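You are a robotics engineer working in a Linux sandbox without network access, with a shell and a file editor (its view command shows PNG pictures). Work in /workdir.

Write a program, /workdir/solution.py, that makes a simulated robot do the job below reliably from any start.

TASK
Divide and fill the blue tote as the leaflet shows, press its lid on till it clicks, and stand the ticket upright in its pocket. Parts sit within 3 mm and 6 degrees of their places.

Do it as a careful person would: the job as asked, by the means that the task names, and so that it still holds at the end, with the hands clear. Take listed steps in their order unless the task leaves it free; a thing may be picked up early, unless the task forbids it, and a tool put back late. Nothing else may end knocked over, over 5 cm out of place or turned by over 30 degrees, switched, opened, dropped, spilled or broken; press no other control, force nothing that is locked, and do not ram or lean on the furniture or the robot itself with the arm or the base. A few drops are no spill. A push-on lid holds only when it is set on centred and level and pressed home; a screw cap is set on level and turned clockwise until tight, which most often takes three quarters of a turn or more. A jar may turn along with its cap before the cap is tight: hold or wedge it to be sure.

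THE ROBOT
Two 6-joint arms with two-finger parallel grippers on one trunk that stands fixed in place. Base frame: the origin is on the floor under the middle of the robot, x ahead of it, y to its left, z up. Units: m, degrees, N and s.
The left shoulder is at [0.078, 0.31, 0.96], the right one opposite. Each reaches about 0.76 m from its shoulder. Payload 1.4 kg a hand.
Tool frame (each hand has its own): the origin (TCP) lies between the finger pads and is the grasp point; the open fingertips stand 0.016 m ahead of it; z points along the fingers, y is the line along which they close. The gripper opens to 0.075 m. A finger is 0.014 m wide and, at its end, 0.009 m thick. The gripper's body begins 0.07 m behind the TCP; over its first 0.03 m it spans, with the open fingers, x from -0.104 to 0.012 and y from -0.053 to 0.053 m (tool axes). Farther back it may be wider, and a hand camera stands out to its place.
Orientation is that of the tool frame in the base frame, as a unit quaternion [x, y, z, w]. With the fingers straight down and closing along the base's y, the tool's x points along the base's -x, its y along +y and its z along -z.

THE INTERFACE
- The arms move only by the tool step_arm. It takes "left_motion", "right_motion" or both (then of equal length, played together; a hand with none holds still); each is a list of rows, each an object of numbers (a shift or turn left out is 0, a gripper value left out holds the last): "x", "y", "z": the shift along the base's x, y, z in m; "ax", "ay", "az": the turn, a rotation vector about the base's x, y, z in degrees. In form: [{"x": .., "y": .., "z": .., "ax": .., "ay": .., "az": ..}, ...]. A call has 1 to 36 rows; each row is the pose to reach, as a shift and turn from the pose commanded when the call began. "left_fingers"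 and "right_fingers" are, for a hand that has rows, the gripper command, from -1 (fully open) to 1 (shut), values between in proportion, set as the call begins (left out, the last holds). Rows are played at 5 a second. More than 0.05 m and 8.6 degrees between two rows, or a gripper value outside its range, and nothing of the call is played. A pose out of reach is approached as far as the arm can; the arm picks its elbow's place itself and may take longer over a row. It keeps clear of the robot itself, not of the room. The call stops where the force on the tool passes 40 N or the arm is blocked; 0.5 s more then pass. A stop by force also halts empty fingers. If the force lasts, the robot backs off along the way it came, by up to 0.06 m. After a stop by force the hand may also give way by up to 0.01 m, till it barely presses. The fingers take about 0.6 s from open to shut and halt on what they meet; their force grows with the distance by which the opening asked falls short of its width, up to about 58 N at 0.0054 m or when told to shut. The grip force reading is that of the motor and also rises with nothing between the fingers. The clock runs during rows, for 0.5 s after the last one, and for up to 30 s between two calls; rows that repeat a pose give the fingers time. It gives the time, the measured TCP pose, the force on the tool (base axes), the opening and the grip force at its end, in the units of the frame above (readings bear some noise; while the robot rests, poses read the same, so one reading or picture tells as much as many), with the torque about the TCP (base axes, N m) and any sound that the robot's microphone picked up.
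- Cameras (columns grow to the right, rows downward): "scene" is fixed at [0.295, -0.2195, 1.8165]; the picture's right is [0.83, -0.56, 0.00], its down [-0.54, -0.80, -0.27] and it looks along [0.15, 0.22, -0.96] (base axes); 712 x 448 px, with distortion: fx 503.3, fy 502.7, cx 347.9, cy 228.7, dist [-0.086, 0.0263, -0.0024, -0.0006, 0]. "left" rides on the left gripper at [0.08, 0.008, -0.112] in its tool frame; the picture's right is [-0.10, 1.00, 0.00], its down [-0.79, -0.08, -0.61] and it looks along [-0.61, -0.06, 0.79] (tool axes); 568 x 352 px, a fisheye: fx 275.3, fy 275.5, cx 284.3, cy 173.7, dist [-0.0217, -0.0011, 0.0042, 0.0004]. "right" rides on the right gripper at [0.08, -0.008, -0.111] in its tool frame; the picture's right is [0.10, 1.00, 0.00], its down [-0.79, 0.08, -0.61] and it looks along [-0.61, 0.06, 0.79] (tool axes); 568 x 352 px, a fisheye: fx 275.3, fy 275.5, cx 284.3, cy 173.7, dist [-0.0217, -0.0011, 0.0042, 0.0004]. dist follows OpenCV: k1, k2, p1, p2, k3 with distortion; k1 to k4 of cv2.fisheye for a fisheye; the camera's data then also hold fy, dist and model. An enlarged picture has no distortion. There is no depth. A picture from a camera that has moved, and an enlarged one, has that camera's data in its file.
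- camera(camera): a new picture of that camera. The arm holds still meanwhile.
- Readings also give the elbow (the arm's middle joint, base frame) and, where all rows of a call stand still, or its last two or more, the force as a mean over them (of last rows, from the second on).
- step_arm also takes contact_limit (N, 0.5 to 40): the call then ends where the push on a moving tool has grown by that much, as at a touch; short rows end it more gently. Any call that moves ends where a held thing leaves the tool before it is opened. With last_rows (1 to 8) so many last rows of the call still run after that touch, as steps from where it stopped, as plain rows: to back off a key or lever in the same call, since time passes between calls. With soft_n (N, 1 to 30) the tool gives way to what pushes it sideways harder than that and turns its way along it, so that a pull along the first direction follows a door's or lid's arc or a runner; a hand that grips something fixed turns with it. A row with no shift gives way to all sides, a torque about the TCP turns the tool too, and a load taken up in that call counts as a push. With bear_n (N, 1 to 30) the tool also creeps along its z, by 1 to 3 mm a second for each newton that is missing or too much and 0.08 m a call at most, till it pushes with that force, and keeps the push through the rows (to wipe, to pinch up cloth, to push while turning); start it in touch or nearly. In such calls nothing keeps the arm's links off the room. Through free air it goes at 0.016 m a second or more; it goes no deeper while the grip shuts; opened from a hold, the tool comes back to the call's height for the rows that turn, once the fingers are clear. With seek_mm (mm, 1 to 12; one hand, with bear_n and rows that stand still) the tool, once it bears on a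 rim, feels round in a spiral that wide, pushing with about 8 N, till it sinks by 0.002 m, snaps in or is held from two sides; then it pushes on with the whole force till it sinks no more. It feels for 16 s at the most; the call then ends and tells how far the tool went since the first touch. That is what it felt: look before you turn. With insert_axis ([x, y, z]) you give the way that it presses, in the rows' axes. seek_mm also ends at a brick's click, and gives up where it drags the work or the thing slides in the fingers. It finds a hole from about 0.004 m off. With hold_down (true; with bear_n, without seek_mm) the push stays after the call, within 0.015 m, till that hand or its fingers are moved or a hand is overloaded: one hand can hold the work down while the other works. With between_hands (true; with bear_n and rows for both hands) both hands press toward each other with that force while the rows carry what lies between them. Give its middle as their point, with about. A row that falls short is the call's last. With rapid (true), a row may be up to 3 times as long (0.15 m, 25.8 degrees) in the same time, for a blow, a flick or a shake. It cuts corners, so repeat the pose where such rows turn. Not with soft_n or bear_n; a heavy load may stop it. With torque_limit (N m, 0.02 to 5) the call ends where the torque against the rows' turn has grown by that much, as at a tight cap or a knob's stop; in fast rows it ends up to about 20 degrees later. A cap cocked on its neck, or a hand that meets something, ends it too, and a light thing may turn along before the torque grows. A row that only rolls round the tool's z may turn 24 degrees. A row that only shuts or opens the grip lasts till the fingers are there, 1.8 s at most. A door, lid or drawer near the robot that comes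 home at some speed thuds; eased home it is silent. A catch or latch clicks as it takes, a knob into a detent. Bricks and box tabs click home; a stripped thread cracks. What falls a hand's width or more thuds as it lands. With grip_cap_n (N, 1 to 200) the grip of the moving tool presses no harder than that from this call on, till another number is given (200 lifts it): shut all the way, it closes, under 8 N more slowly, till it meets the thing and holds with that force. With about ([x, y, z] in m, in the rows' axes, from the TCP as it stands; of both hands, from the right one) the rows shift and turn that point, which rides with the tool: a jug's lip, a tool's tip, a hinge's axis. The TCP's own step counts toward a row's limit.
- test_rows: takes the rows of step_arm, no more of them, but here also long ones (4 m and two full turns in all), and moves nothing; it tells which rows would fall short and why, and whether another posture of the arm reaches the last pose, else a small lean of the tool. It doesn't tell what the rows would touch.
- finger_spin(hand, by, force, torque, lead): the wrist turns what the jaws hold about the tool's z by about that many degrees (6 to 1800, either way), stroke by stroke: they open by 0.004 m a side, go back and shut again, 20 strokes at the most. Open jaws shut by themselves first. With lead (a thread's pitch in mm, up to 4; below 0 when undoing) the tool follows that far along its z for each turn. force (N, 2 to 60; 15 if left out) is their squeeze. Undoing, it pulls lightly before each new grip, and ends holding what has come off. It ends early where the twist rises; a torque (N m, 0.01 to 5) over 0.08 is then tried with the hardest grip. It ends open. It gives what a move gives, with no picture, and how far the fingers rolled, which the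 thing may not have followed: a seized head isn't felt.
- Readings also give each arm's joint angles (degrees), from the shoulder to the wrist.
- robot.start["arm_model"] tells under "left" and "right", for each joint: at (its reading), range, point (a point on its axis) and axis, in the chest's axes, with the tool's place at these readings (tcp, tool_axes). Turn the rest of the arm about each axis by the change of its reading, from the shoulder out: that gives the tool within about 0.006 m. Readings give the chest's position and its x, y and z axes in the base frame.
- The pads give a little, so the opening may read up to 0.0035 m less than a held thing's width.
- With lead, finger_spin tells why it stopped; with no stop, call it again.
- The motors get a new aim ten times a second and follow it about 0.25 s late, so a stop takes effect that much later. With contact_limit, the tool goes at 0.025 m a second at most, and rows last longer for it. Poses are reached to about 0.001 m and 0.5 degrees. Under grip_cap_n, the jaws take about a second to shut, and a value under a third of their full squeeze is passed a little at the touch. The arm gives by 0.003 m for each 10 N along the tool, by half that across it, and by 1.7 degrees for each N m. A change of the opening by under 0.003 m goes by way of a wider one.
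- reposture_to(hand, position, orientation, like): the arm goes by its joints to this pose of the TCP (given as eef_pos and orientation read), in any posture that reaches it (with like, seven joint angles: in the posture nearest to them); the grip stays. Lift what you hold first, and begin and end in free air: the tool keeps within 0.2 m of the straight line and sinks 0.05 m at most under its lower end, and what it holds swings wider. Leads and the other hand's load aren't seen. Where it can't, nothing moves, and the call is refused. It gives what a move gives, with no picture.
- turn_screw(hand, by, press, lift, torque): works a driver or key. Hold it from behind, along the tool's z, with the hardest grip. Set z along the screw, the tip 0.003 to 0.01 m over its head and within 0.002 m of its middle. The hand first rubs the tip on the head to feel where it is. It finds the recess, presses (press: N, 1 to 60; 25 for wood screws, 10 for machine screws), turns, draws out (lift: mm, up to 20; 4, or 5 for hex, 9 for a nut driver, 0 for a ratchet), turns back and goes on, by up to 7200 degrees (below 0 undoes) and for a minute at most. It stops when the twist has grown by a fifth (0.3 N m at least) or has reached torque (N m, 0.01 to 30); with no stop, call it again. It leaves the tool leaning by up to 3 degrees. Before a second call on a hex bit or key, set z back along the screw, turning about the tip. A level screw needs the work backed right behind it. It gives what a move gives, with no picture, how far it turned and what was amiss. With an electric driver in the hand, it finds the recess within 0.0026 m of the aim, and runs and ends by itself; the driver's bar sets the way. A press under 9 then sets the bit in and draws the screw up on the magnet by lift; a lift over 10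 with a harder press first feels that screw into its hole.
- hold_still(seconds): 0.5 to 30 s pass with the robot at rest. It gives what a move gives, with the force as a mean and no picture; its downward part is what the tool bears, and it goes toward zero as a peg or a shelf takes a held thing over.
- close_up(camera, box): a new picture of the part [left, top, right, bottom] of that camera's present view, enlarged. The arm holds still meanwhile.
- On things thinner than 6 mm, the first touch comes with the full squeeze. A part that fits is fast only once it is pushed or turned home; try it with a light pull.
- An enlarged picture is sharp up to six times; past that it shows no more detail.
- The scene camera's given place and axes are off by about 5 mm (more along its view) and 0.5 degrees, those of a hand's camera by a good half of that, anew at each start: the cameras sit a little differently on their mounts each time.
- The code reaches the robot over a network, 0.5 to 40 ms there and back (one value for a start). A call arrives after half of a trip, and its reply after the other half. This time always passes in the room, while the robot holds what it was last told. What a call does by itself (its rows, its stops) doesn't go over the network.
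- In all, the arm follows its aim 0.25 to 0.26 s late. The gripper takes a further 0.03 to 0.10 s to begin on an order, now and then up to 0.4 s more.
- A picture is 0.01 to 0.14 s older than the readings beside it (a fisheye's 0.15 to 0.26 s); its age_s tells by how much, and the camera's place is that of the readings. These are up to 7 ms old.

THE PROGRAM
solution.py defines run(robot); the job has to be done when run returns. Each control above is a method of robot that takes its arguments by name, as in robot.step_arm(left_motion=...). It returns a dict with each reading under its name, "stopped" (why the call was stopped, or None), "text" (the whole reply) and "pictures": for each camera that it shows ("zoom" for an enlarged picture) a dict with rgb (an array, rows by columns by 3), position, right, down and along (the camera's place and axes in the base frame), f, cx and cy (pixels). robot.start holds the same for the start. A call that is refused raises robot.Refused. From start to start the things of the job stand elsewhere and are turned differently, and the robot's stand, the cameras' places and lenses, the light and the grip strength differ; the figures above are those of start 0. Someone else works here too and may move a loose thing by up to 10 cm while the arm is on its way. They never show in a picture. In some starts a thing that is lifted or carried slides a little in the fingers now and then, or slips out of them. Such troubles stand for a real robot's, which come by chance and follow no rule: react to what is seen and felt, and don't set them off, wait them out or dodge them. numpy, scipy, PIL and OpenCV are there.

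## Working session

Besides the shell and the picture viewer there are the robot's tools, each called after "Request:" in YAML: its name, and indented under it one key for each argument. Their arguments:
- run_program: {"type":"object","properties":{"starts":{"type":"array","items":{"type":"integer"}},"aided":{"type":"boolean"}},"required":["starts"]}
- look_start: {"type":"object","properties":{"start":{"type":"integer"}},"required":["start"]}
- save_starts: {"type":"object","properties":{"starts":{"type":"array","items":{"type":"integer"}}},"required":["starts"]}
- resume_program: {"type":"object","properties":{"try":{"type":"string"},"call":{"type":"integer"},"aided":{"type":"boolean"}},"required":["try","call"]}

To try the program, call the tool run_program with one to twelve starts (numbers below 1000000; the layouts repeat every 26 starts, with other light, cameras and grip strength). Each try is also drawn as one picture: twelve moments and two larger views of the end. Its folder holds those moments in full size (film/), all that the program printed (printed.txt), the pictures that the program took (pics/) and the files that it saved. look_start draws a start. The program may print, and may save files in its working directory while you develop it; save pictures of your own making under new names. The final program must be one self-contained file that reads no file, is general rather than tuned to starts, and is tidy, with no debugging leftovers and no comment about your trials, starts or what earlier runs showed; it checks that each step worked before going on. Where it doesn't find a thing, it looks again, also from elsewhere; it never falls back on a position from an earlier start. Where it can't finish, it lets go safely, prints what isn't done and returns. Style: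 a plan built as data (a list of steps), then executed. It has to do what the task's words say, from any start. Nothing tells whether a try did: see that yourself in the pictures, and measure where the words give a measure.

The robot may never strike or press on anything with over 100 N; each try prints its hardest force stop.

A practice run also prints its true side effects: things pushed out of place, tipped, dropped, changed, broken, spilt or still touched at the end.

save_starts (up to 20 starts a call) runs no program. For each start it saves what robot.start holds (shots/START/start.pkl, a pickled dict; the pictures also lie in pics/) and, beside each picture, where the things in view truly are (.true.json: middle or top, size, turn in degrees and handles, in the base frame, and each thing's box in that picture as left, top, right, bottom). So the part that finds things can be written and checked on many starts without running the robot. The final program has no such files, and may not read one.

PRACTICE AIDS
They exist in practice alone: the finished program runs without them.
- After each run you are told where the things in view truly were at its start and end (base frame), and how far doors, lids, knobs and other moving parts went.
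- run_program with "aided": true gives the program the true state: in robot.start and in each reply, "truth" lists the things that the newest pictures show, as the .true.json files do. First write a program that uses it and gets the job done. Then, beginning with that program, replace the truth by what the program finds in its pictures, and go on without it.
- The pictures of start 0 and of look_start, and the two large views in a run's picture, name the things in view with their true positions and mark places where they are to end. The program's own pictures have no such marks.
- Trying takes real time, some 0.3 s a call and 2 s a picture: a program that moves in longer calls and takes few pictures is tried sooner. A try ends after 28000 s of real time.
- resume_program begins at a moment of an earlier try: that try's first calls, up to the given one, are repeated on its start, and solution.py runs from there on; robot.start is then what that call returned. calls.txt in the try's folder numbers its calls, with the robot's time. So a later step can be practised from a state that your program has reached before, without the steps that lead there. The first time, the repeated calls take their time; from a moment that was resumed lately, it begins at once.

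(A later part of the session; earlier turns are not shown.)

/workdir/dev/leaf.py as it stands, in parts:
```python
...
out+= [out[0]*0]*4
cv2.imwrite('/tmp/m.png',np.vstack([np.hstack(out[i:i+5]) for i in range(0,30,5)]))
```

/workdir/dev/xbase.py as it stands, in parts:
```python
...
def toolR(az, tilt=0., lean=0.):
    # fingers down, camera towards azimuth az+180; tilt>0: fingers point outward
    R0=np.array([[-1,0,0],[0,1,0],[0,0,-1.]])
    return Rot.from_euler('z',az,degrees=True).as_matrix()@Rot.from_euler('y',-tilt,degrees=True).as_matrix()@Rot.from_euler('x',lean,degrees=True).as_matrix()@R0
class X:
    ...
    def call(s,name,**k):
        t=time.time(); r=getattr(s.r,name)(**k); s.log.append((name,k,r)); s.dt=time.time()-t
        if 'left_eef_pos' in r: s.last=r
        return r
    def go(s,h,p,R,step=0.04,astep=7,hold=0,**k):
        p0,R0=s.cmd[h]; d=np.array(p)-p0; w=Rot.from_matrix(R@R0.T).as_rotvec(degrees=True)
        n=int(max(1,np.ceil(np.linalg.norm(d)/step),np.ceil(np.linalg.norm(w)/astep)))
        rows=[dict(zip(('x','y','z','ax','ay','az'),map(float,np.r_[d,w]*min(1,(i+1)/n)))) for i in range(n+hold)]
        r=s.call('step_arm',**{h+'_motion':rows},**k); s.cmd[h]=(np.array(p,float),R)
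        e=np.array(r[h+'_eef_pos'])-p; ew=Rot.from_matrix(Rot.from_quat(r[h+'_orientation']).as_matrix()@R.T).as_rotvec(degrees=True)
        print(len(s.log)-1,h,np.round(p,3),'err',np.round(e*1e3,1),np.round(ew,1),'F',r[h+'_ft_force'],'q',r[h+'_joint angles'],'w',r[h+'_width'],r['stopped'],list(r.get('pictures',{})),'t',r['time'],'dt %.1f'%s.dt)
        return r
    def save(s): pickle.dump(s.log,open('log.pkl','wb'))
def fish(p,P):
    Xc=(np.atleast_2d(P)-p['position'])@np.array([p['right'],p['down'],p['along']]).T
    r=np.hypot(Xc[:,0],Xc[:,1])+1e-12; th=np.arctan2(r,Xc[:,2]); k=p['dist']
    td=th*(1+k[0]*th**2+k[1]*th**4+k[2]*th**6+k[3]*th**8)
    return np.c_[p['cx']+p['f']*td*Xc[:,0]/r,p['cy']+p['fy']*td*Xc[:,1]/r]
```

```bash
cd /workdir; d=$(ls -d runs/*|tail -1); ls $d $d/pics | head -100 | tr '\n' ' '; cat $d/printed.txt
```

```text
runs/004_start18: calls.txt film film.png log.pkl pics printed.txt solution.py  runs/004_start18/pics: 000_left.json 000_left.png 000_right.json 000_right.png 000_scene.json 000_scene.png 003_left.json 003_left.png 004_zoom.json 004_zoom.png 006_left.json 006_left.png 007_zoom.json 007_zoom.png 009_left.json 009_left.png 010_zoom.json 010_zoom.png 013_left.json 013_left.png 014_zoom.json 014_zoom.png 017_left.json 017_left.png 018_zoom.json 018_zoom.png 020_left.json 020_left.png 021_zoom.json 021_zoom.png 024_left.json 024_left.png 025_zoom.json 025_zoom.png 027_left.json 027_left.png 028_zoom.json 028_zoom.png 029_zoom.json 029_zoom.png 030_zoom.json 030_zoom.png 031_zoom.json 031_zoom.png 032_zoom.json 032_zoom.png 033_zoom.json 033_zoom.png 034_zoom.json 034_zoom.png 035_zoom.json 035_zoom.png 1 left [0.33 0.2  1.  ] err [-0.6  1.4 -1.3] [ 0.1 -0.5  0. ] F [-0.8, 1.5, -0.3] q [17.5, 12.3, 0.0, 86.5, 80.8, 90.1, 17.5] w 0.0749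 None [] t 0.8 dt 0.4
time: 0.8
left_eef_pos: [0.3294, 0.2014, 0.9987]
left_orientation: [0.0, 1.0, 0.001, 0.004]
left_ft_force: [-0.8, 1.5, -0.3]
left_ft_torque: [0.02, -0.01, -0.03]
left_width: 0.0749
left_grip_force: 0.0
left_joint angles: [17.5, 12.3, 0.0, 86.5, 80.8, 90.1, 17.5]
left_elbow: [0.1339, 0.2766, 1.2175]
right_eef_pos: [0.2837, -0.4329, 1.0164]
right_orientation: [0.0, 1.0, -0.007, -0.004]
right_ft_force: [0.0, -0.2, 0.1]
right_ft_torque: [-0.01, -0.02, 0.02]
right_width: 0.0751
right_grip_force: 0.0
right_joint angles: [-25.8, 6.1, 0.0, 89.8, 84.0, 90.9, -25.8]
right_elbow: [0.1031, -0.3212, 1.2235]
left joints allow a turn about the tool's z of: [140.0, -100.0]
chest position: [-0.0004, 0.001, 0.9595]
chest axes: [[1.0, 0.0, 0.0], [0.0, 1.0, 0.0], [0.0, 0.0, 1.0]]
2 left [0.382 0.128 0.965] err [-1.2 -1.8  1.3] [-0.2 -0.3  0. ] F [-5.2, 3.5, -2.7] q [25.4, 29.5, 0.0, 70.4, 79.6, 90.0, 25.3] w 0.0749 None [] t 2.1 dt 0.6
taken
[200, 0, 357, 134] 2.97 times; it has an f, cx and cy of its own (568, 568, 3) 818.9 306.3 658.8 0.7625486850738525
5 left [0.412 0.128 0.895] err [-0.1 -5.1  9. ] [-0.3 -0.8  0. ] F [0.2, -0.3, 1.0] q [24.2, 37.0, 0.0, 73.0, 69.1, 90.0, 24.2] w 0.0749 None [] t 3.4 dt 0.5
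[178, 0, 380, 139] 2.26 times; it has an f, cx and cy of its own (568, 568, 3) 620.9 300.6 568.7 0.7792050838470459
8 left [0.412 0.128 0.845] err [ 0.4 -1.5  6.5] [-0.3 -0.7  0. ] F [0.8, -1.0, 1.9] q [23.8, 38.9, 0.0, 81.5, 58.7, 90.0, 23.9] w 0.0749 None [] t 4.7 dt 0.7
[148, 0, 399, 172] 1.75 times; it has an f, cx and cy of its own (568, 568, 3) 480.8 313.3 484.9 0.7974374294281006
11 left [0.382 0.098 0.895] err [ 3.5  1.4 -4.2] [0.2 0.4 0.9] F [3.8, -1.4, -0.2] q [36.9, 32.7, 0.0, 82.8, 65.0, 89.9, -52.3] w 0.0749 None [] t 8.1 dt 1.5
[165, 0, 375, 150] 2.15 times; it has an f, cx and cy of its own (568, 568, 3) 591.5 327.8 548.0 0.8177535533905029
14 left [0.382 0.158 0.895] err [ 0.3 -0.8 -1.8] [ 0.3  0.5 -0.7] F [4.3, -0.9, -0.7] q [17.1, 19.5, 0.0, 101.8, 59.4, 90.1, 96.3] w 0.0749 None [] t 14.0 dt 2.5
[150, 0, 382, 161] 1.91 times; it has an f, cx and cy of its own (568, 568, 3) 525.7 336.3 513.5 0.744697093963623
17 left [0.402 0.108 0.895] err [ 2.4 -0.1  3.9] [-0.4 -0.7  1.1] F [-1.1, 2.4, -1.1] q [30.5, 37.9, 0.0, 72.5, 68.8, 90.0, -13.4] w 0.0749 None [] t 18.4 dt 1.7
[153, 0, 409, 164] 1.71 times; it has an f, cx and cy of its own (568, 568, 3) 470.6 292.8 485.8 0.7286195755004883
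20 left [0.452 0.128 0.885] err [-26.5 -10.1   9. ] [ -4.1 -10.9 -23.4] F [0.2, -0.3, 0.1] q [25.5, 54.8, 0.0, 46.1, 87.5, 88.0, 1.6] w 0.0749 None [] t 20.2 dt 0.9
[153, 0, 397, 170] 1.81 times; it has an f, cx and cy of its own (568, 568, 3) 497.9 309.8 492.1 0.7801971435546875
23 left [0.382 0.128 0.885] err [-26.9  -9.9   3.4] [ 12.9  -9.2 -19.4] F [5.1, -3.1, 0.9] q [40.9, 6.5, 0.0, 122.9, 24.1, 113.2, 12.8] w 0.0749 None [] t 22.4 dt 1.5
[113, 0, 374, 133] 1.60 times; it has an f, cx and cy of its own (568, 568, 3) 441.8 391.0 515.1 0.7797086238861084
[0, 0, 568, 352] 0.48 times; it has an f, cx and cy of its own (568, 568, 3) 132.4 283.8 283.8 [ 0.8965 -0.269  -0.352 ] 0.7663466930389404
[100, 50, 468, 302] 1.16 times; it has an f, cx and cy of its own (568, 568, 3) 319.1 284.5 279.5 [ 0.8965 -0.269  -0.3521] 0.82572340965271
[234, 124, 334, 224] 5.55 times; it has an f, cx and cy of its own (568, 568, 3) 1527.3 285.3 282.0 [ 0.8965 -0.269  -0.3521] 0.7522714138031006
[264, 154, 304, 194] 7.70 times; it has an f, cx and cy of its own (568, 568, 3) 2118.9 285.9 281.8 [ 0.8965 -0.269  -0.3521] 0.6853785514831543
[184, 154, 384, 194] 2.70 times; it has an f, cx and cy of its own (568, 568, 3) 743.3 284.9 283.1 [ 0.8965 -0.269  -0.3521] 0.7697789669036865
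[264, 74, 304, 274] 2.70 times; it has an f, cx and cy of its own (568, 568, 3) 743.8 284.7 282.9 [ 0.8965 -0.269  -0.3521] 0.7405288219451904
[20, 20, 120, 120] 1.08 times; it has an f, cx and cy of its own (568, 568, 3) 296.3 635.4 635.4 [ 0.8965 -0.269  -0.3521] 0.9929964542388916
```

```bash
cd /workdir; cat > dev/mont.py <<'E'
import sys,cv2,numpy as np
def mont(ims,cols=3,size=None,out='/tmp/m.png',labels=None):
    h=max(i.shape[0] for i in ims); w=max(i.shape[1] for i in ims)
    o=[]
    for k,i in enumerate(ims):
        c=np.zeros((h,w,3),np.uint8); c[:i.shape[0],:i.shape[1]]=i
        if size: c=cv2.resize(c,None,fx=size/w,fy=size/w,interpolation=cv2.INTER_AREA if size<w else cv2.INTER_CUBIC)
        if labels: cv2.putText(c,str(labels[k]),(4,16),0,0.55,(0,255,255),1)
        o.append(c)
    while len(o)%cols: o.append(o[0]*0)
    cv2.imwrite(out,np.vstack([np.hstack(o[i:i+cols]) for i in range(0,len(o),cols)]))
if __name__=='__main__':
    f=sys.argv[3:]
    mont([cv2.imread(x) for x in f],int(sys.argv[1]),int(sys.argv[2]) or None,labels=[x.split('/')[-1] for x in f])
E
cd runs/004_start18/pics; python3 /workdir/dev/mont.py 3 0 004_zoom.png 007_zoom.png 010_zoom.png 014_zoom.png 018_zoom.png 021_zoom.png 009_left.png 029_zoom.png 031_zoom.png
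```

```text
(no output)
```

View /tmp/m.png

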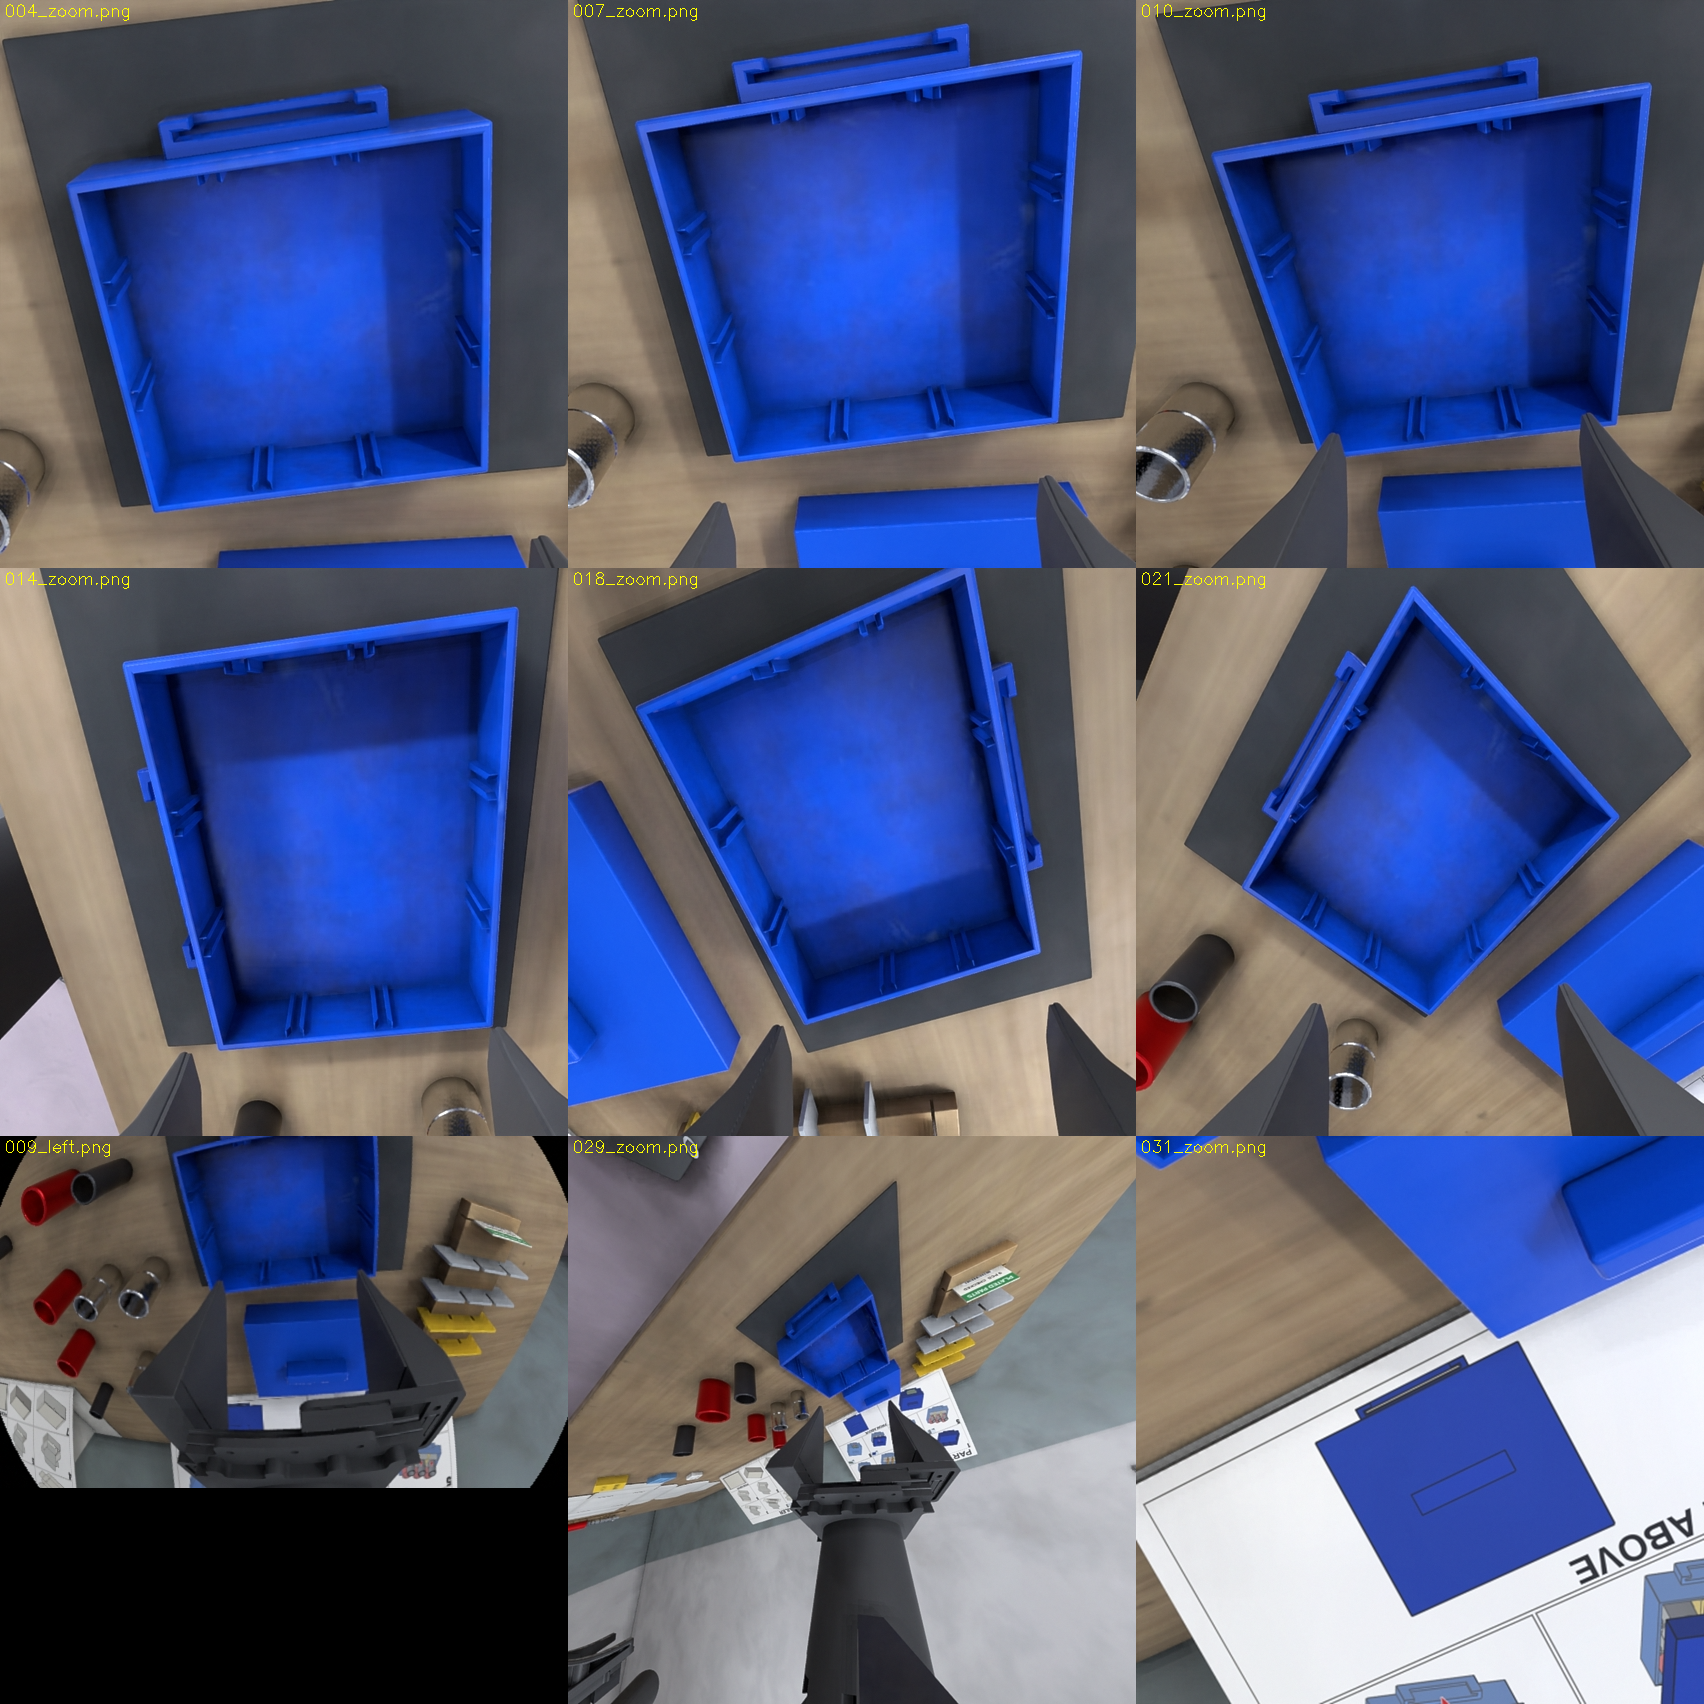

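```bash
cd /workdir; cat >> dev/xbase.py <<'E'
def zoom(x,h,P,half):
    p=x.pic[h]; uv=fish(p,P)[0]
    box=[int(max(0,uv[0]-half)),int(max(0,uv[1]-half)),int(min(568,uv[0]+half)),int(min(352,uv[1]+half))]
    return x.call('close_up',camera=h,box=box)
def snap(x,h):
    if not hasattr(x,'pic'): x.pic={}
    x.pic[h]=x.call('camera',camera=h)['pictures'][h]
E
cat > dev/x2.py <<'E'
def run(robot):
    x=X(robot); T={t['name']:t for t in robot.start['truth']}
    c=np.array(T['blue tote']['centre'])
    x.go('right',[0.28,-0.35,1.0],toolR(0))
    for p,az,tilt in [((0.33,0.128,0.83),0,10),((0.28,0.128,0.82),0,25),((0.38,0.128,0.83),-70,0),((0.42,0.33,0.83),0,10),((0.48,0.33,0.83),75,0),((0.5,0.147,0.85),-20,25)]:
        p0=x.cmd['left'][0]
        x.go('left',[p[0],p[1],0.9],toolR(az,tilt),astep=5)
        x.go('left',p,toolR(az,tilt),hold=1)
        snap(x,'left')
        x.call('close_up',camera='left',box=[134,0,434,250])
        for u in (214,354):
            for v in (60,160):
                x.call('close_up',camera='left',box=[u-70,v-60,u+70,v+60])
        x.go('left',[p[0],p[1],0.9],toolR(az,tilt))
    # fingers seen by the other hand
    x.go('left',[0.36,0.05,0.95],toolR(-30,0),astep=5)
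    x.go('right',[0.33,-0.08,0.95],toolR(85,35),astep=5)
    snap(x,'right'); x.call('close_up',camera='right',box=[134,50,434,330])
    x.go('left',[0.36,0.05,0.95],toolR(0,0),left_fingers=1,hold=3)
    snap(x,'right'); x.call('close_up',camera='right',box=[134,50,434,330])
    snap(x,'left'); x.call('close_up',camera='left',box=[184,100,384,300])
    x.go('left',[0.36,0.05,0.95],toolR(-90,0),left_fingers=0,hold=3)
    snap(x,'right'); x.call('close_up',camera='right',box=[134,50,434,330])
    snap(x,'left'); x.call('close_up',camera='left',box=[184,100,384,300])
    x.save()
E
cat dev/xbase.py dev/x2.py > solution.py
```

```text
(no output)
```

Request:
run_program:
  starts: [18]
  aided: true

```text
start 18: the program ran to its end; ended at 48 s after 69 calls; force stops 0; side effects: none; picture: runs/005_start18/film.png
truly, at the start (base frame, m): blue tote middle [0.382, 0.128, 0.765], turned -88.0 degrees; long divider middle [0.446, 0.329, 0.765], turned -99.0 degrees; short divider middle [0.521, 0.317, 0.765], turned -99.0 degrees; long divider middle [0.484, 0.323, 0.765], turned -99.0 degrees; short divider middle [0.559, 0.311, 0.765], turned -99.0 degrees; blacked spacer tube middle [0.635, -0.193, 0.77], turned 34.0 degrees; blacked spacer tube middle [0.356, -0.229, 0.77], turned -65.0 degrees; blacked spacer tube middle [0.335, -0.009, 0.77], turned -22.0 degrees; grooved chrome ferrule middle [0.566, -0.066, 0.77], turned -119.0 degrees; grooved chrome ferrule middle [0.439, -0.003, 0.77], turned -73.0 degrees; grooved chrome ferrule middle [0.437, -0.062, 0.77], turned -71.0 degrees; anodised grip sleeve middle [0.523, -0.163, 0.77], turned -128.0 degrees; anodised grip sleeve middle [0.33, -0.071, 0.77], turned 74.0 degrees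; anodised grip sleeve middle [0.434, -0.13, 0.77], turned -47.0 degrees; batch ticket middle [0.409, 0.335, 0.768], turned -99.0 degrees; tote lid middle [0.557, 0.147, 0.767], turned -92.0 degrees
truly, at the end (base frame, m): blue tote middle [0.382, 0.128, 0.765], turned -88.0 degrees; long divider middle [0.446, 0.329, 0.765], turned -99.0 degrees; short divider middle [0.521, 0.317, 0.765], turned -99.0 degrees; long divider middle [0.484, 0.323, 0.765], turned -99.0 degrees; short divider middle [0.559, 0.311, 0.765], turned -99.0 degrees; blacked spacer tube middle [0.635, -0.193, 0.77], turned 34.0 degrees; blacked spacer tube middle [0.356, -0.229, 0.77], turned -65.0 degrees; blacked spacer tube middle [0.335, -0.009, 0.77], turned -22.0 degrees; grooved chrome ferrule middle [0.566, -0.066, 0.77], turned -119.0 degrees; grooved chrome ferrule middle [0.439, -0.003, 0.77], turned -73.0 degrees; grooved chrome ferrule middle [0.437, -0.062, 0.77], turned -71.0 degrees; anodised grip sleeve middle [0.523, -0.163, 0.77], turned -128.0 degrees; anodised grip sleeve middle [0.33, -0.071, 0.77], turned 74.0 degrees; anodised grip sleeve middle [0.434, -0.13, 0.77], turned -47.0 degrees; batch ticket middle [0.409, 0.335, 0.768], turned -99.0 degrees; tote lid middle [0.557, 0.147, 0.767], turned -92.0 degrees
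 -0.6  0.1] F [-2.8, 1.0, -0.8] q [32.7, 28.8, 0.0, 86.1, 64.4, 90.0, -37.2] w 0.0749 None [] t 12.6 dt 2.1
21 left [0.38  0.128 0.83 ] err [ 0.6 -1.9  6.2] [-0.4 -0.7  0.2] F [0.1, -0.9, 1.2] q [32.6, 33.6, 0.0, 94.4, 51.1, 90.1, -37.2] w 0.0749 None [] t 13.8 dt 1.0
28 left [0.38  0.128 0.9  ] err [-4.6  3.6 -4.6] [0.4 0.4 0.2] F [-0.7, 1.6, -2.1] q [32.6, 29.4, 0.0, 86.8, 64.4, 90.1, -37.3] w 0.0749 None [] t 15.0 dt 0.5
29 left [0.42 0.33 0.9 ] err [-4.5 -1.  -2.8] [ 0.1  1.2 -0.3] F [-4.0, -1.5, -1.8] q [-4.4, 21.8, 0.0, 96.6, 52.8, 89.4, -4.8] w 0.0749 None [] t 18.7 dt 1.9
30 left [0.42 0.33 0.83] err [-1.3 -1.7  1.7] [ 0.1 -0.4 -0.2] F [1.4, -0.8, 1.8] q [-4.3, 26.5, 0.0, 105.9, 37.3, 89.4, -4.4] w 0.0749 None [] t 20.8 dt 1.4
37 left [0.42 0.33 0.9 ] err [ -1.1  -0.7 -10.3] [ 0.1  0.8 -0.2] F [-1.3, -0.1, -2.2] q [-4.3, 22.7, 0.0, 97.2, 50.9, 89.4, -4.4] w 0.0749 None [] t 22.0 dt 0.4
38 left [0.48 0.33 0.9 ] err [ 0.3 -2.4 -0.3] [ 0.5 -0.8 -0.3] F [-4.7, -0.4, 0.9] q [-9.2, 38.2, 0.0, 72.1, 68.9, 90.3, 65.4] w 0.0749 None [] t 25.8 dt 2.3
39 left [0.48 0.33 0.83] err [-1.3 -0.9  1.5] [ 0.4 -1.  -0.3] F [0.4, 0.6, 1.8] q [-9.3, 41.6, 0.0, 81.8, 55.6, 90.3, 65.4] w 0.0749 None [] t 27.7 dt 1.4
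46 left [0.48 0.33 0.9 ] err [ -4.4  -0.5 -13. ] [ 0.2  0.9 -0.1] F [-0.9, -0.6, -2.1] q [-9.5, 39.2, 0.0, 72.8, 68.7, 90.3, 65.4] w 0.0749 None [] t 28.9 dt 0.5
47 left [0.5   0.147 0.9  ] err [ -4.1   4.3 -13.4] [0.3 1.2 1. ] F [1.8, -0.1, -0.3] q [18.7, 31.8, 0.0, 85.7, 38.7, 89.8, -0.1] w 0.0749 None [] t 33.6 dt 2.3
48 left [0.5   0.147 0.85 ] err [2.4 1.8 3. ] [-0.5 -0.7  0.9] F [0.4, 1.2, 1.5] q [18.9, 33.9, 0.0, 91.1, 29.3, 89.8, -0.1] w 0.0749 None [] t 34.8 dt 0.9
55 left [0.5   0.147 0.9  ] err [ -3.4   3.7 -15.6] [0.2 1.1 1. ] F [0.3, -0.5, -1.0] q [18.8, 31.8, 0.0, 86.0, 38.2, 89.8, -0.2] w 0.0749 None [] t 36.0 dt 0.6
56 left [0.36 0.05 0.95] err [ 0.2  2.8 -4.8] [-0.4 -0.7 -0.1] F [-0.3, 1.3, -1.0] q [38.5, 36.6, 0.0, 64.1, 78.6, 90.1, 8.5] w 0.0749 None [] t 37.8 dt 0.9
57 right [ 0.33 -0.08  0.95] err [-2.  -4.2 -0.5] [-0.4  0.1 -0.7] F [-4.2, -3.1, -1.9] q [31.0, 2.2, 0.0, 111.6, 44.0, 62.9, -48.0] w 0.0751 None [] t 42.1 dt 2.5
60 left [0.36 0.05 0.95] err [ -2.4  -1.  -10.8] [ 0.7  0.8 -0.7] F [2.0, -2.7, 0.1] q [36.4, 36.1, 0.0, 66.5, 78.3, 90.1, 35.7] w 0.0002 None [] t 44.4 dt 1.3
65 left [0.36 0.05 0.95] err [ 1.2  7.9 -8.5] [ 0.9 -0.1  8.9] F [-1.5, 1.6, -1.6] q [43.0, 35.1, 0.0, 67.0, 78.5, 90.6, -38.1] w 0.038 None [] t 47.8 dt 1.3
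```

```bash
cd /workdir; d=$(ls -d runs/*|tail -1); ls $d/pics | grep png| tr '\n' ' '; cd $d/pics; python3 /workdir/dev/mont.py 4 426 $(ls *zoom.png | awk 'NR<=30 && NR%5==1 || NR>30')
```

```text
000_left.png 000_right.png 000_scene.png 004_left.png 005_zoom.png 006_zoom.png 007_zoom.png 008_zoom.png 009_zoom.png 014_left.png 015_zoom.png 016_zoom.png 017_zoom.png 018_zoom.png 019_zoom.png 024_left.png 025_zoom.png 026_zoom.png 027_zoom.png 028_zoom.png 029_zoom.png 034_left.png 035_zoom.png 036_zoom.png 037_zoom.png 038_zoom.png 039_zoom.png 044_left.png 045_zoom.png 046_zoom.png 047_zoom.png 048_zoom.png 049_zoom.png 054_left.png 055_zoom.png 056_zoom.png 057_zoom.png 058_zoom.png 059_zoom.png 064_right.png 065_zoom.png 067_right.png 068_zoom.png 069_left.png 070_zoom.png 073_right.png 074_zoom.png 075_left.png 076_zoom.png 
```

View /tmp/m.png

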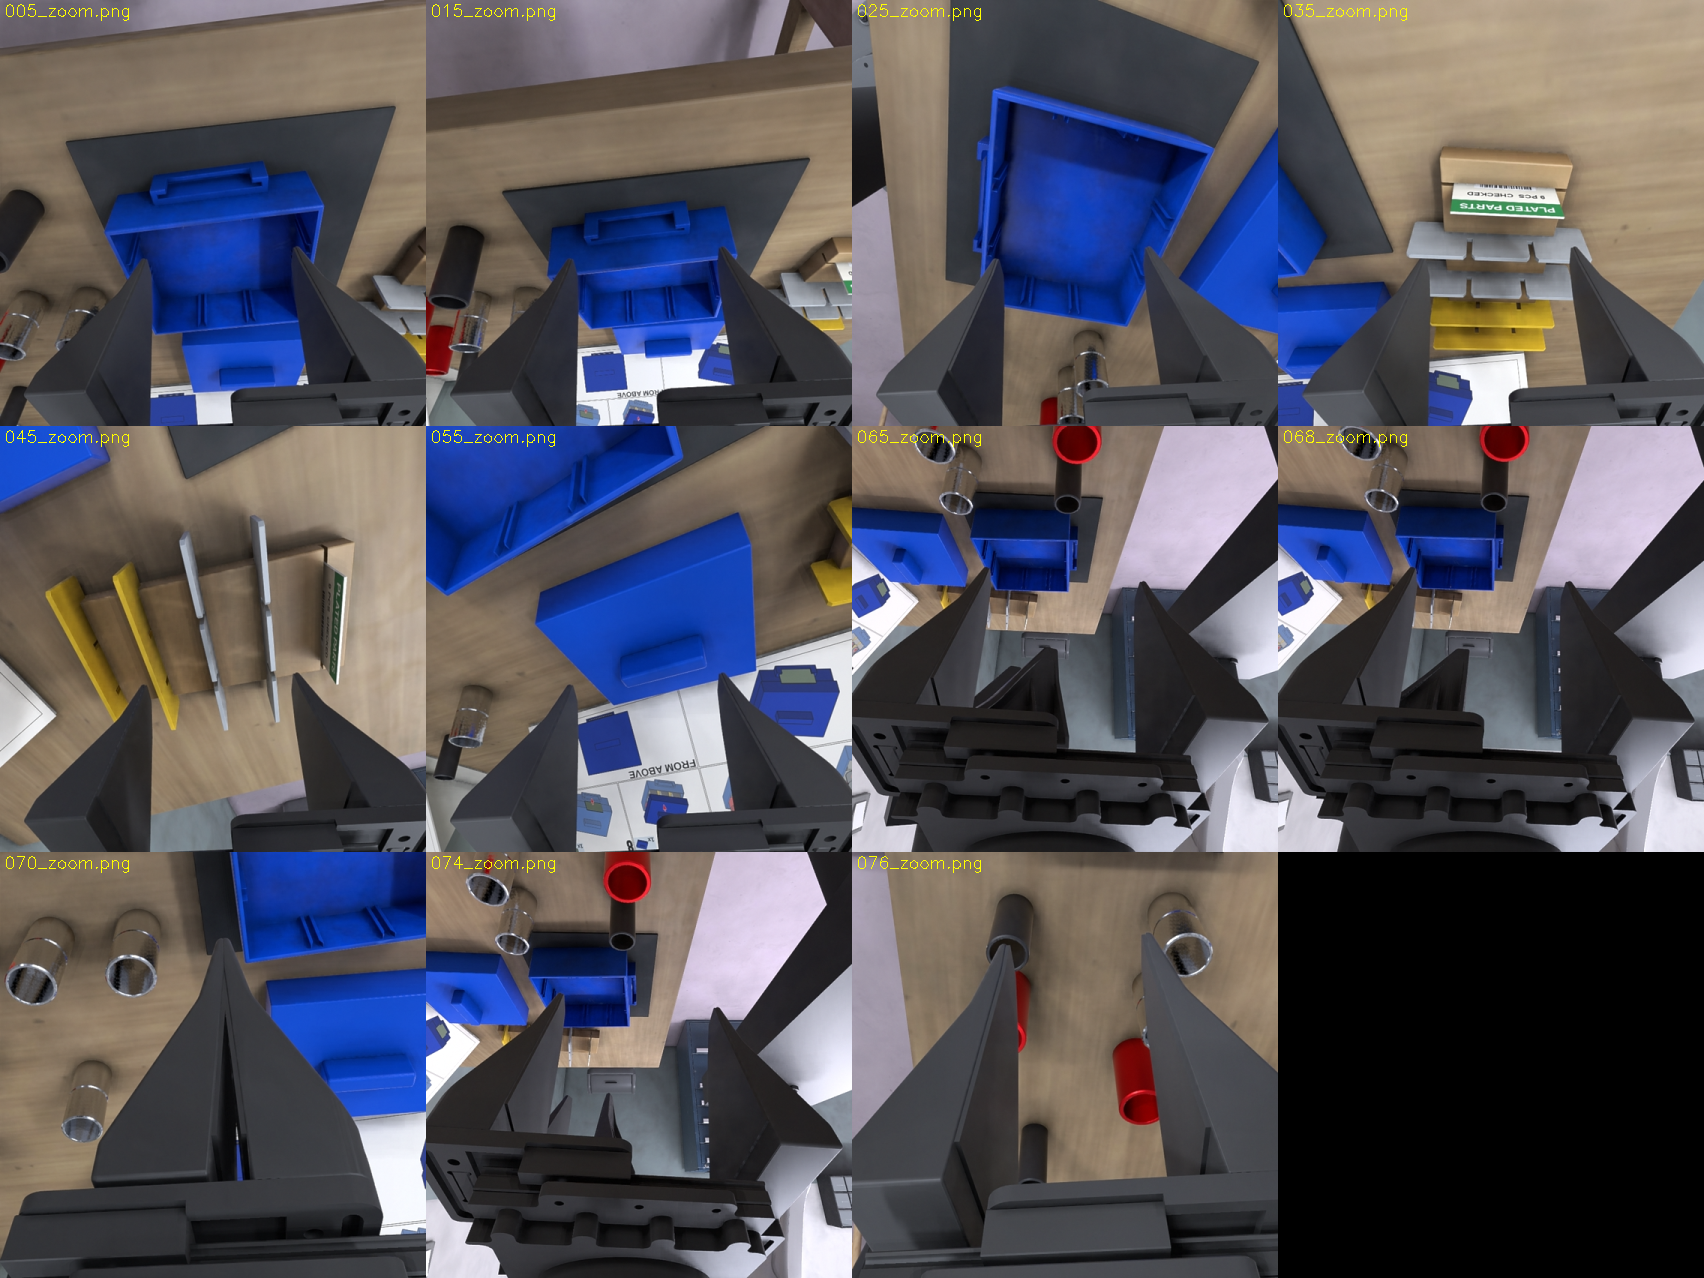

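```bash
cd /workdir/runs/005_start18/pics; python3 /workdir/dev/mont.py 3 0 006_zoom.png 018_zoom.png 019_zoom.png 027_zoom.png 037_zoom.png 059_zoom.png; python3 -c "
import cv2,numpy as np
i=cv2.imread('/tmp/m.png').astype(float)/255
cv2.imwrite('/tmp/m.png',(255*i**0.75).astype(np.uint8))"
```

```text
(no output)
```

View /tmp/m.png

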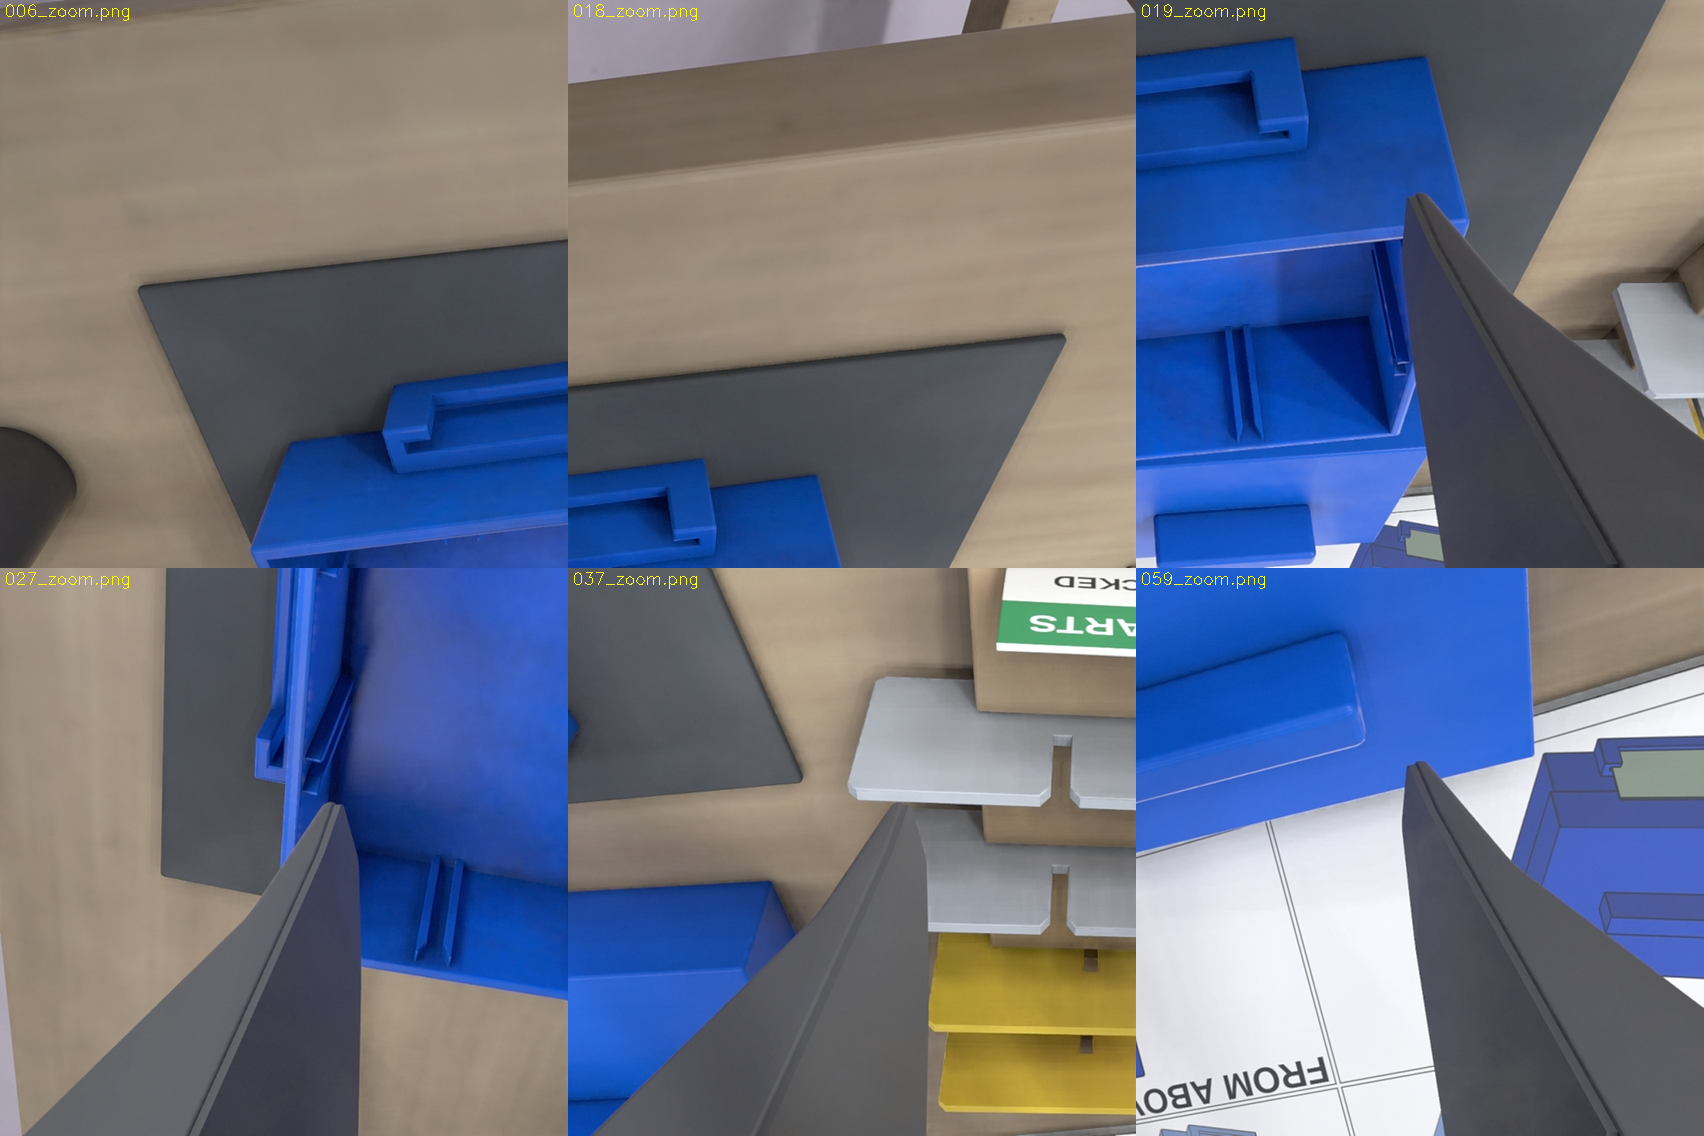

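```bash
cd /workdir; cat > dev/v0.py <<'E'
# measuring tools (development only)
import numpy as np, cv2, pickle, json
from scipy.spatial.transform import Rotation as Rot
from scipy.optimize import least_squares
def pose(R=np.eye(3),p=(0,0,0)):
    T=np.eye(4); T[:3,:3]=R; T[:3,3]=p; return T
def inv(T): return pose(T[:3,:3].T,-T[:3,:3].T@T[:3,3])
def tw(v): return pose(Rot.from_rotvec(v[3:]).as_matrix(),v[:3])
def untw(T): return np.r_[T[:3,3],Rot.from_matrix(T[:3,:3]).as_rotvec()]
def show(T): v=untw(T); return np.r_[np.round(v[:3]*1e3,2),np.round(np.degrees(v[3:]),2)]
def app(T,P): return P@T[:3,:3].T+T[:3,3]
def yawT(p,yaw): return pose(Rot.from_euler('z',yaw,degrees=True).as_matrix(),p)
def camT(p):
    R=np.array([p['right'],p['down'],p['along']]).T; u,_,v=np.linalg.svd(R); return pose(u@v,p['position'])
def proj(p,X): return np.c_[p['cx']+p['f']*X[:,0]/X[:,2],p['cy']+p['f']*X[:,1]/X[:,2]]
def inside(B,P): return ((P[:,None]>B[None,:,0])&(P[:,None]<B[None,:,1])).all(2).any(1)
def edges(B,step=0.002):
    B=np.array(B,float); out=[]
    for b in B:
        for a in range(3):
            i,j=(a+1)%3,(a+2)%3; L=b[1,a]-b[0,a]
            if L<0.003: continue
            n=max(1,int((L-0.002)/step)); t=b[0,a]+0.001+(np.arange(n)+.5)*(L-0.002)/n
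            for si in(0,1):
                for sj in(0,1):
                    P=np.zeros((n,3)); P[:,a]=t; P[:,i]=b[si,i]; P[:,j]=b[sj,j]
                    n1=np.eye(3)[i]*(2*si-1); n2=np.eye(3)[j]*(2*sj-1); e=1e-4
                    ok=~(inside(B,P+e*(n1+n2))|inside(B,P+e*(n1-n2))|inside(B,P+e*(n2-n1)))
                    for q in P[ok]: out.append(np.r_[q,np.eye(3)[a],n1,n2])
    return np.array(out)
def hidden(B,C,P):
    D=C-P; D=np.where(abs(D)<1e-12,1e-12,D)
    t0=(B[None,:,0]-P[:,None])/D[:,None]; t1=(B[None,:,1]-P[:,None])/D[:,None]
    lo=np.minimum(t0,t1).max(2); hi=np.maximum(t0,t1).min(2)
    return ((hi>np.maximum(lo,0))&(lo<1)).any(1)
def box(x0,x1,y0,y1,z0,z1): return np.array([[x0,y0,z0],[x1,y1,z1]])*1e-3
def tote_boxes(L=66,W=57.5,H=44,t=3):
    return np.array([box(-L,L,-W,-W+t,0,H),box(-L,L,W-t,W,0,H),box(-L,-L+t,-W,W,0,H),box(L-t,L,-W,W,0,H),box(-L,L,-W,W,0,3),box(-36,36,-W-11,-W,0,20)])
def contour(E,C,r):
    P,d,n1,n2=E[:,:3],E[:,3:6],E[:,6:9],E[:,9:12]; V=C-P
    f1=(V*n1).sum(1)>0; f2=(V*n2).sum(1)>0; sil=f1^f2
    m=np.cross(d,V); m/=np.linalg.norm(m,axis=1)[:,None]; m*=np.sign((m*(n1+n2)).sum(1))[:,None]
    Q=P-r*(n1+n2)+r*np.where(sil[:,None],m,(n1+n2)/2**.5)
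    return Q,m,sil,f1&f2
def profile(img,uv,n,R,wid=1):
    s=np.arange(-R,R+.01,.5); t=np.c_[-n[:,1],n[:,0]]; acc=0
    for k in range(-wid,wid+1):
        g=(uv[:,None]+s[None,:,None]*n[:,None]+k*t[:,None]).astype(np.float32)
        acc=acc+cv2.remap(img,g[...,0],g[...,1],cv2.INTER_CUBIC,borderMode=cv2.BORDER_REPLICATE)
    return s,acc/(2*wid+1)
def blueness(rgb):
    f=rgb.astype(np.float32); return np.clip((f[...,2]-np.maximum(f[...,0],f[...,1]))/(f[...,2]+15),0,1)
def measure(p,T,B,E,r,R,mode):
    C=inv(T)[:3,3]; Q,m,sil,cre=contour(E,C,r)
    ok=(sil)&~hidden(B,C,E[:,:3]+2e-4*(E[:,6:9]+E[:,9:12]))
    if mode!='all': ok&=~hidden(B,C,Q+m*0.0015+(Q-C)*1.0)
    X=app(T,Q); uv=proj(p,X); ok&=(X[:,2]>0.02)&(uv>4).all(1)&(uv<563).all(1)
    idx=np.where(ok)[0]; Q,m,uv=Q[ok],m[ok],uv[ok]
    t=proj(p,app(T,Q+1e-4*E[ok,3:6]))-uv; n=np.c_[-t[:,1],t[:,0]]; n/=np.linalg.norm(n,axis=1)[:,None]
    n*=np.sign(((proj(p,app(T,Q+1e-4*m))-uv)*n).sum(1))[:,None]
    if mode=='mask':
        s,pr=profile(cv2.GaussianBlur((blueness(p['rgb'])>0.3).astype(np.float32),(0,0),1.5),uv,n,R); g=np.clip(-np.gradient(pr,axis=1),0,None); th=0.03
    else:
        s,pr=profile(cv2.GaussianBlur(p['rgb'].astype(np.float32),(0,0),0.7),uv,n,R); g=np.linalg.norm(np.gradient(pr,axis=1),axis=2); th=2
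    k=np.argmax((g*np.exp(-.5*(s/R)**2))[:,1:-1],1)+1; i=np.arange(len(k)); a,b,c=g[i,k-1],g[i,k],g[i,k+1]
    off=s[k]+.5*np.clip(.5*(a-c)/np.minimum(a-2*b+c,-1e-9),-1,1); good=b>th
    return idx[good],(uv+off[:,None]*n)[good],n[good]
def fit(p,T,B,E,r=0.0007,stages=((60,'mask'),(40,'mask'),(20,'mask'),(8,'mask'),(3,'rgb'),(2,'rgb'))):
    for R,mode in stages:
        idx,uv,n=measure(p,T,B,E,r,R,mode); Q=contour(E[idx],inv(T)[:3,3],r)[0]
        f=lambda v:((proj(p,app(T@tw(v),Q))-uv)*n).sum(1)
        w=np.r_[[1/.3]*3,[1/.01 if R>15 else 1/.5]*2,1/.5]
        o=least_squares(lambda v:np.r_[f(v),v*w*(R/4)],np.zeros(6),loss='soft_l1' if R>15 else 'cauchy',f_scale=R/8,x_scale=[1e-3]*3+[1e-2]*3)
        res=f(o.x); T=T@tw(o.x)
    return T,res
def draw(p,T,B,E,img=None,col=(0,255,255),k=1):
    if img is None: img=cv2.resize(p['rgb'][...,::-1],None,fx=k,fy=k,interpolation=cv2.INTER_CUBIC)
    ok=~hidden(B,inv(T)[:3,3],E[:,:3]+2e-4*(E[:,6:9]+E[:,9:12])); X=app(T,E[ok,:3])
    for u in proj(p,X[X[:,2]>0.01]): 
        u=np.round((u+.5)*k-.5).astype(int)
        if 0<=u[0]<img.shape[1] and 0<=u[1]<img.shape[0]: img[u[1],u[0]]=col
    return img
def zooms(run):
    log=pickle.load(open(run+'/log.pkl','rb')); return log,[(i,l[1]['camera'],l[2]['pictures']['zoom']) for i,l in enumerate(log) if l[0]=='close_up']
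def truth(log,name):
    return [t for t in log[0][2]['truth'] if t['name']==name]
def tote_true(t): return yawT([*t['centre'][:2],0.743],t['yaw'])@pose(p=(0,0.0055,0))
E
cat > dev/t1.py <<'E'
from v0 import *; from mont import mont
np.set_printoptions(suppress=True,linewidth=200)
log,Z=zooms('/workdir/runs/004_start18'); Tw=tote_true(truth(log,'blue tote')[0])
print(log[3][2].keys())
B=tote_boxes(); E=edges(B); ims=[]
for i,h,p in Z[:6]:
    T0=inv(camT(p))@Tw; T,res=fit(p,T0,B,E)
    Tc=Tw@inv(T); 
    print(i,len(res),np.median(abs(res)).round(3),'cam shift',np.round((Tc[:3,3]-p['position'])*1e3,1),'turn',show(Tc@inv(camT(p)))[3:])
    ims.append(draw(p,T0,B,E,draw(p,T,B,E),(0,0,255)))
mont(ims,3)
E
cd dev; python3 t1.py
```

```text
dict_keys(['stopped', 'text', 'taken', 'truth', 'pictures'])
4 379 0.168 cam shift [-2.3 -3.6  2.9] turn [1.46 0.39 0.58]
7 362 0.062 cam shift [-1.  -4.   3.3] turn [1.24 0.43 0.28]
10 349 0.089 cam shift [-0.8 -5.   2.4] turn [1.73 0.4  0.51]
13 233 0.073 cam shift [-2.   3.7  3.6] turn [1.23 0.3  0.77]
16 231 0.059 cam shift [ 3.1 -3.2 -1.2] turn [1.44 0.78 0.23]
19 259 0.112 cam shift [0.3 0.3 2.9] turn [1.12 0.54 0.68]
```

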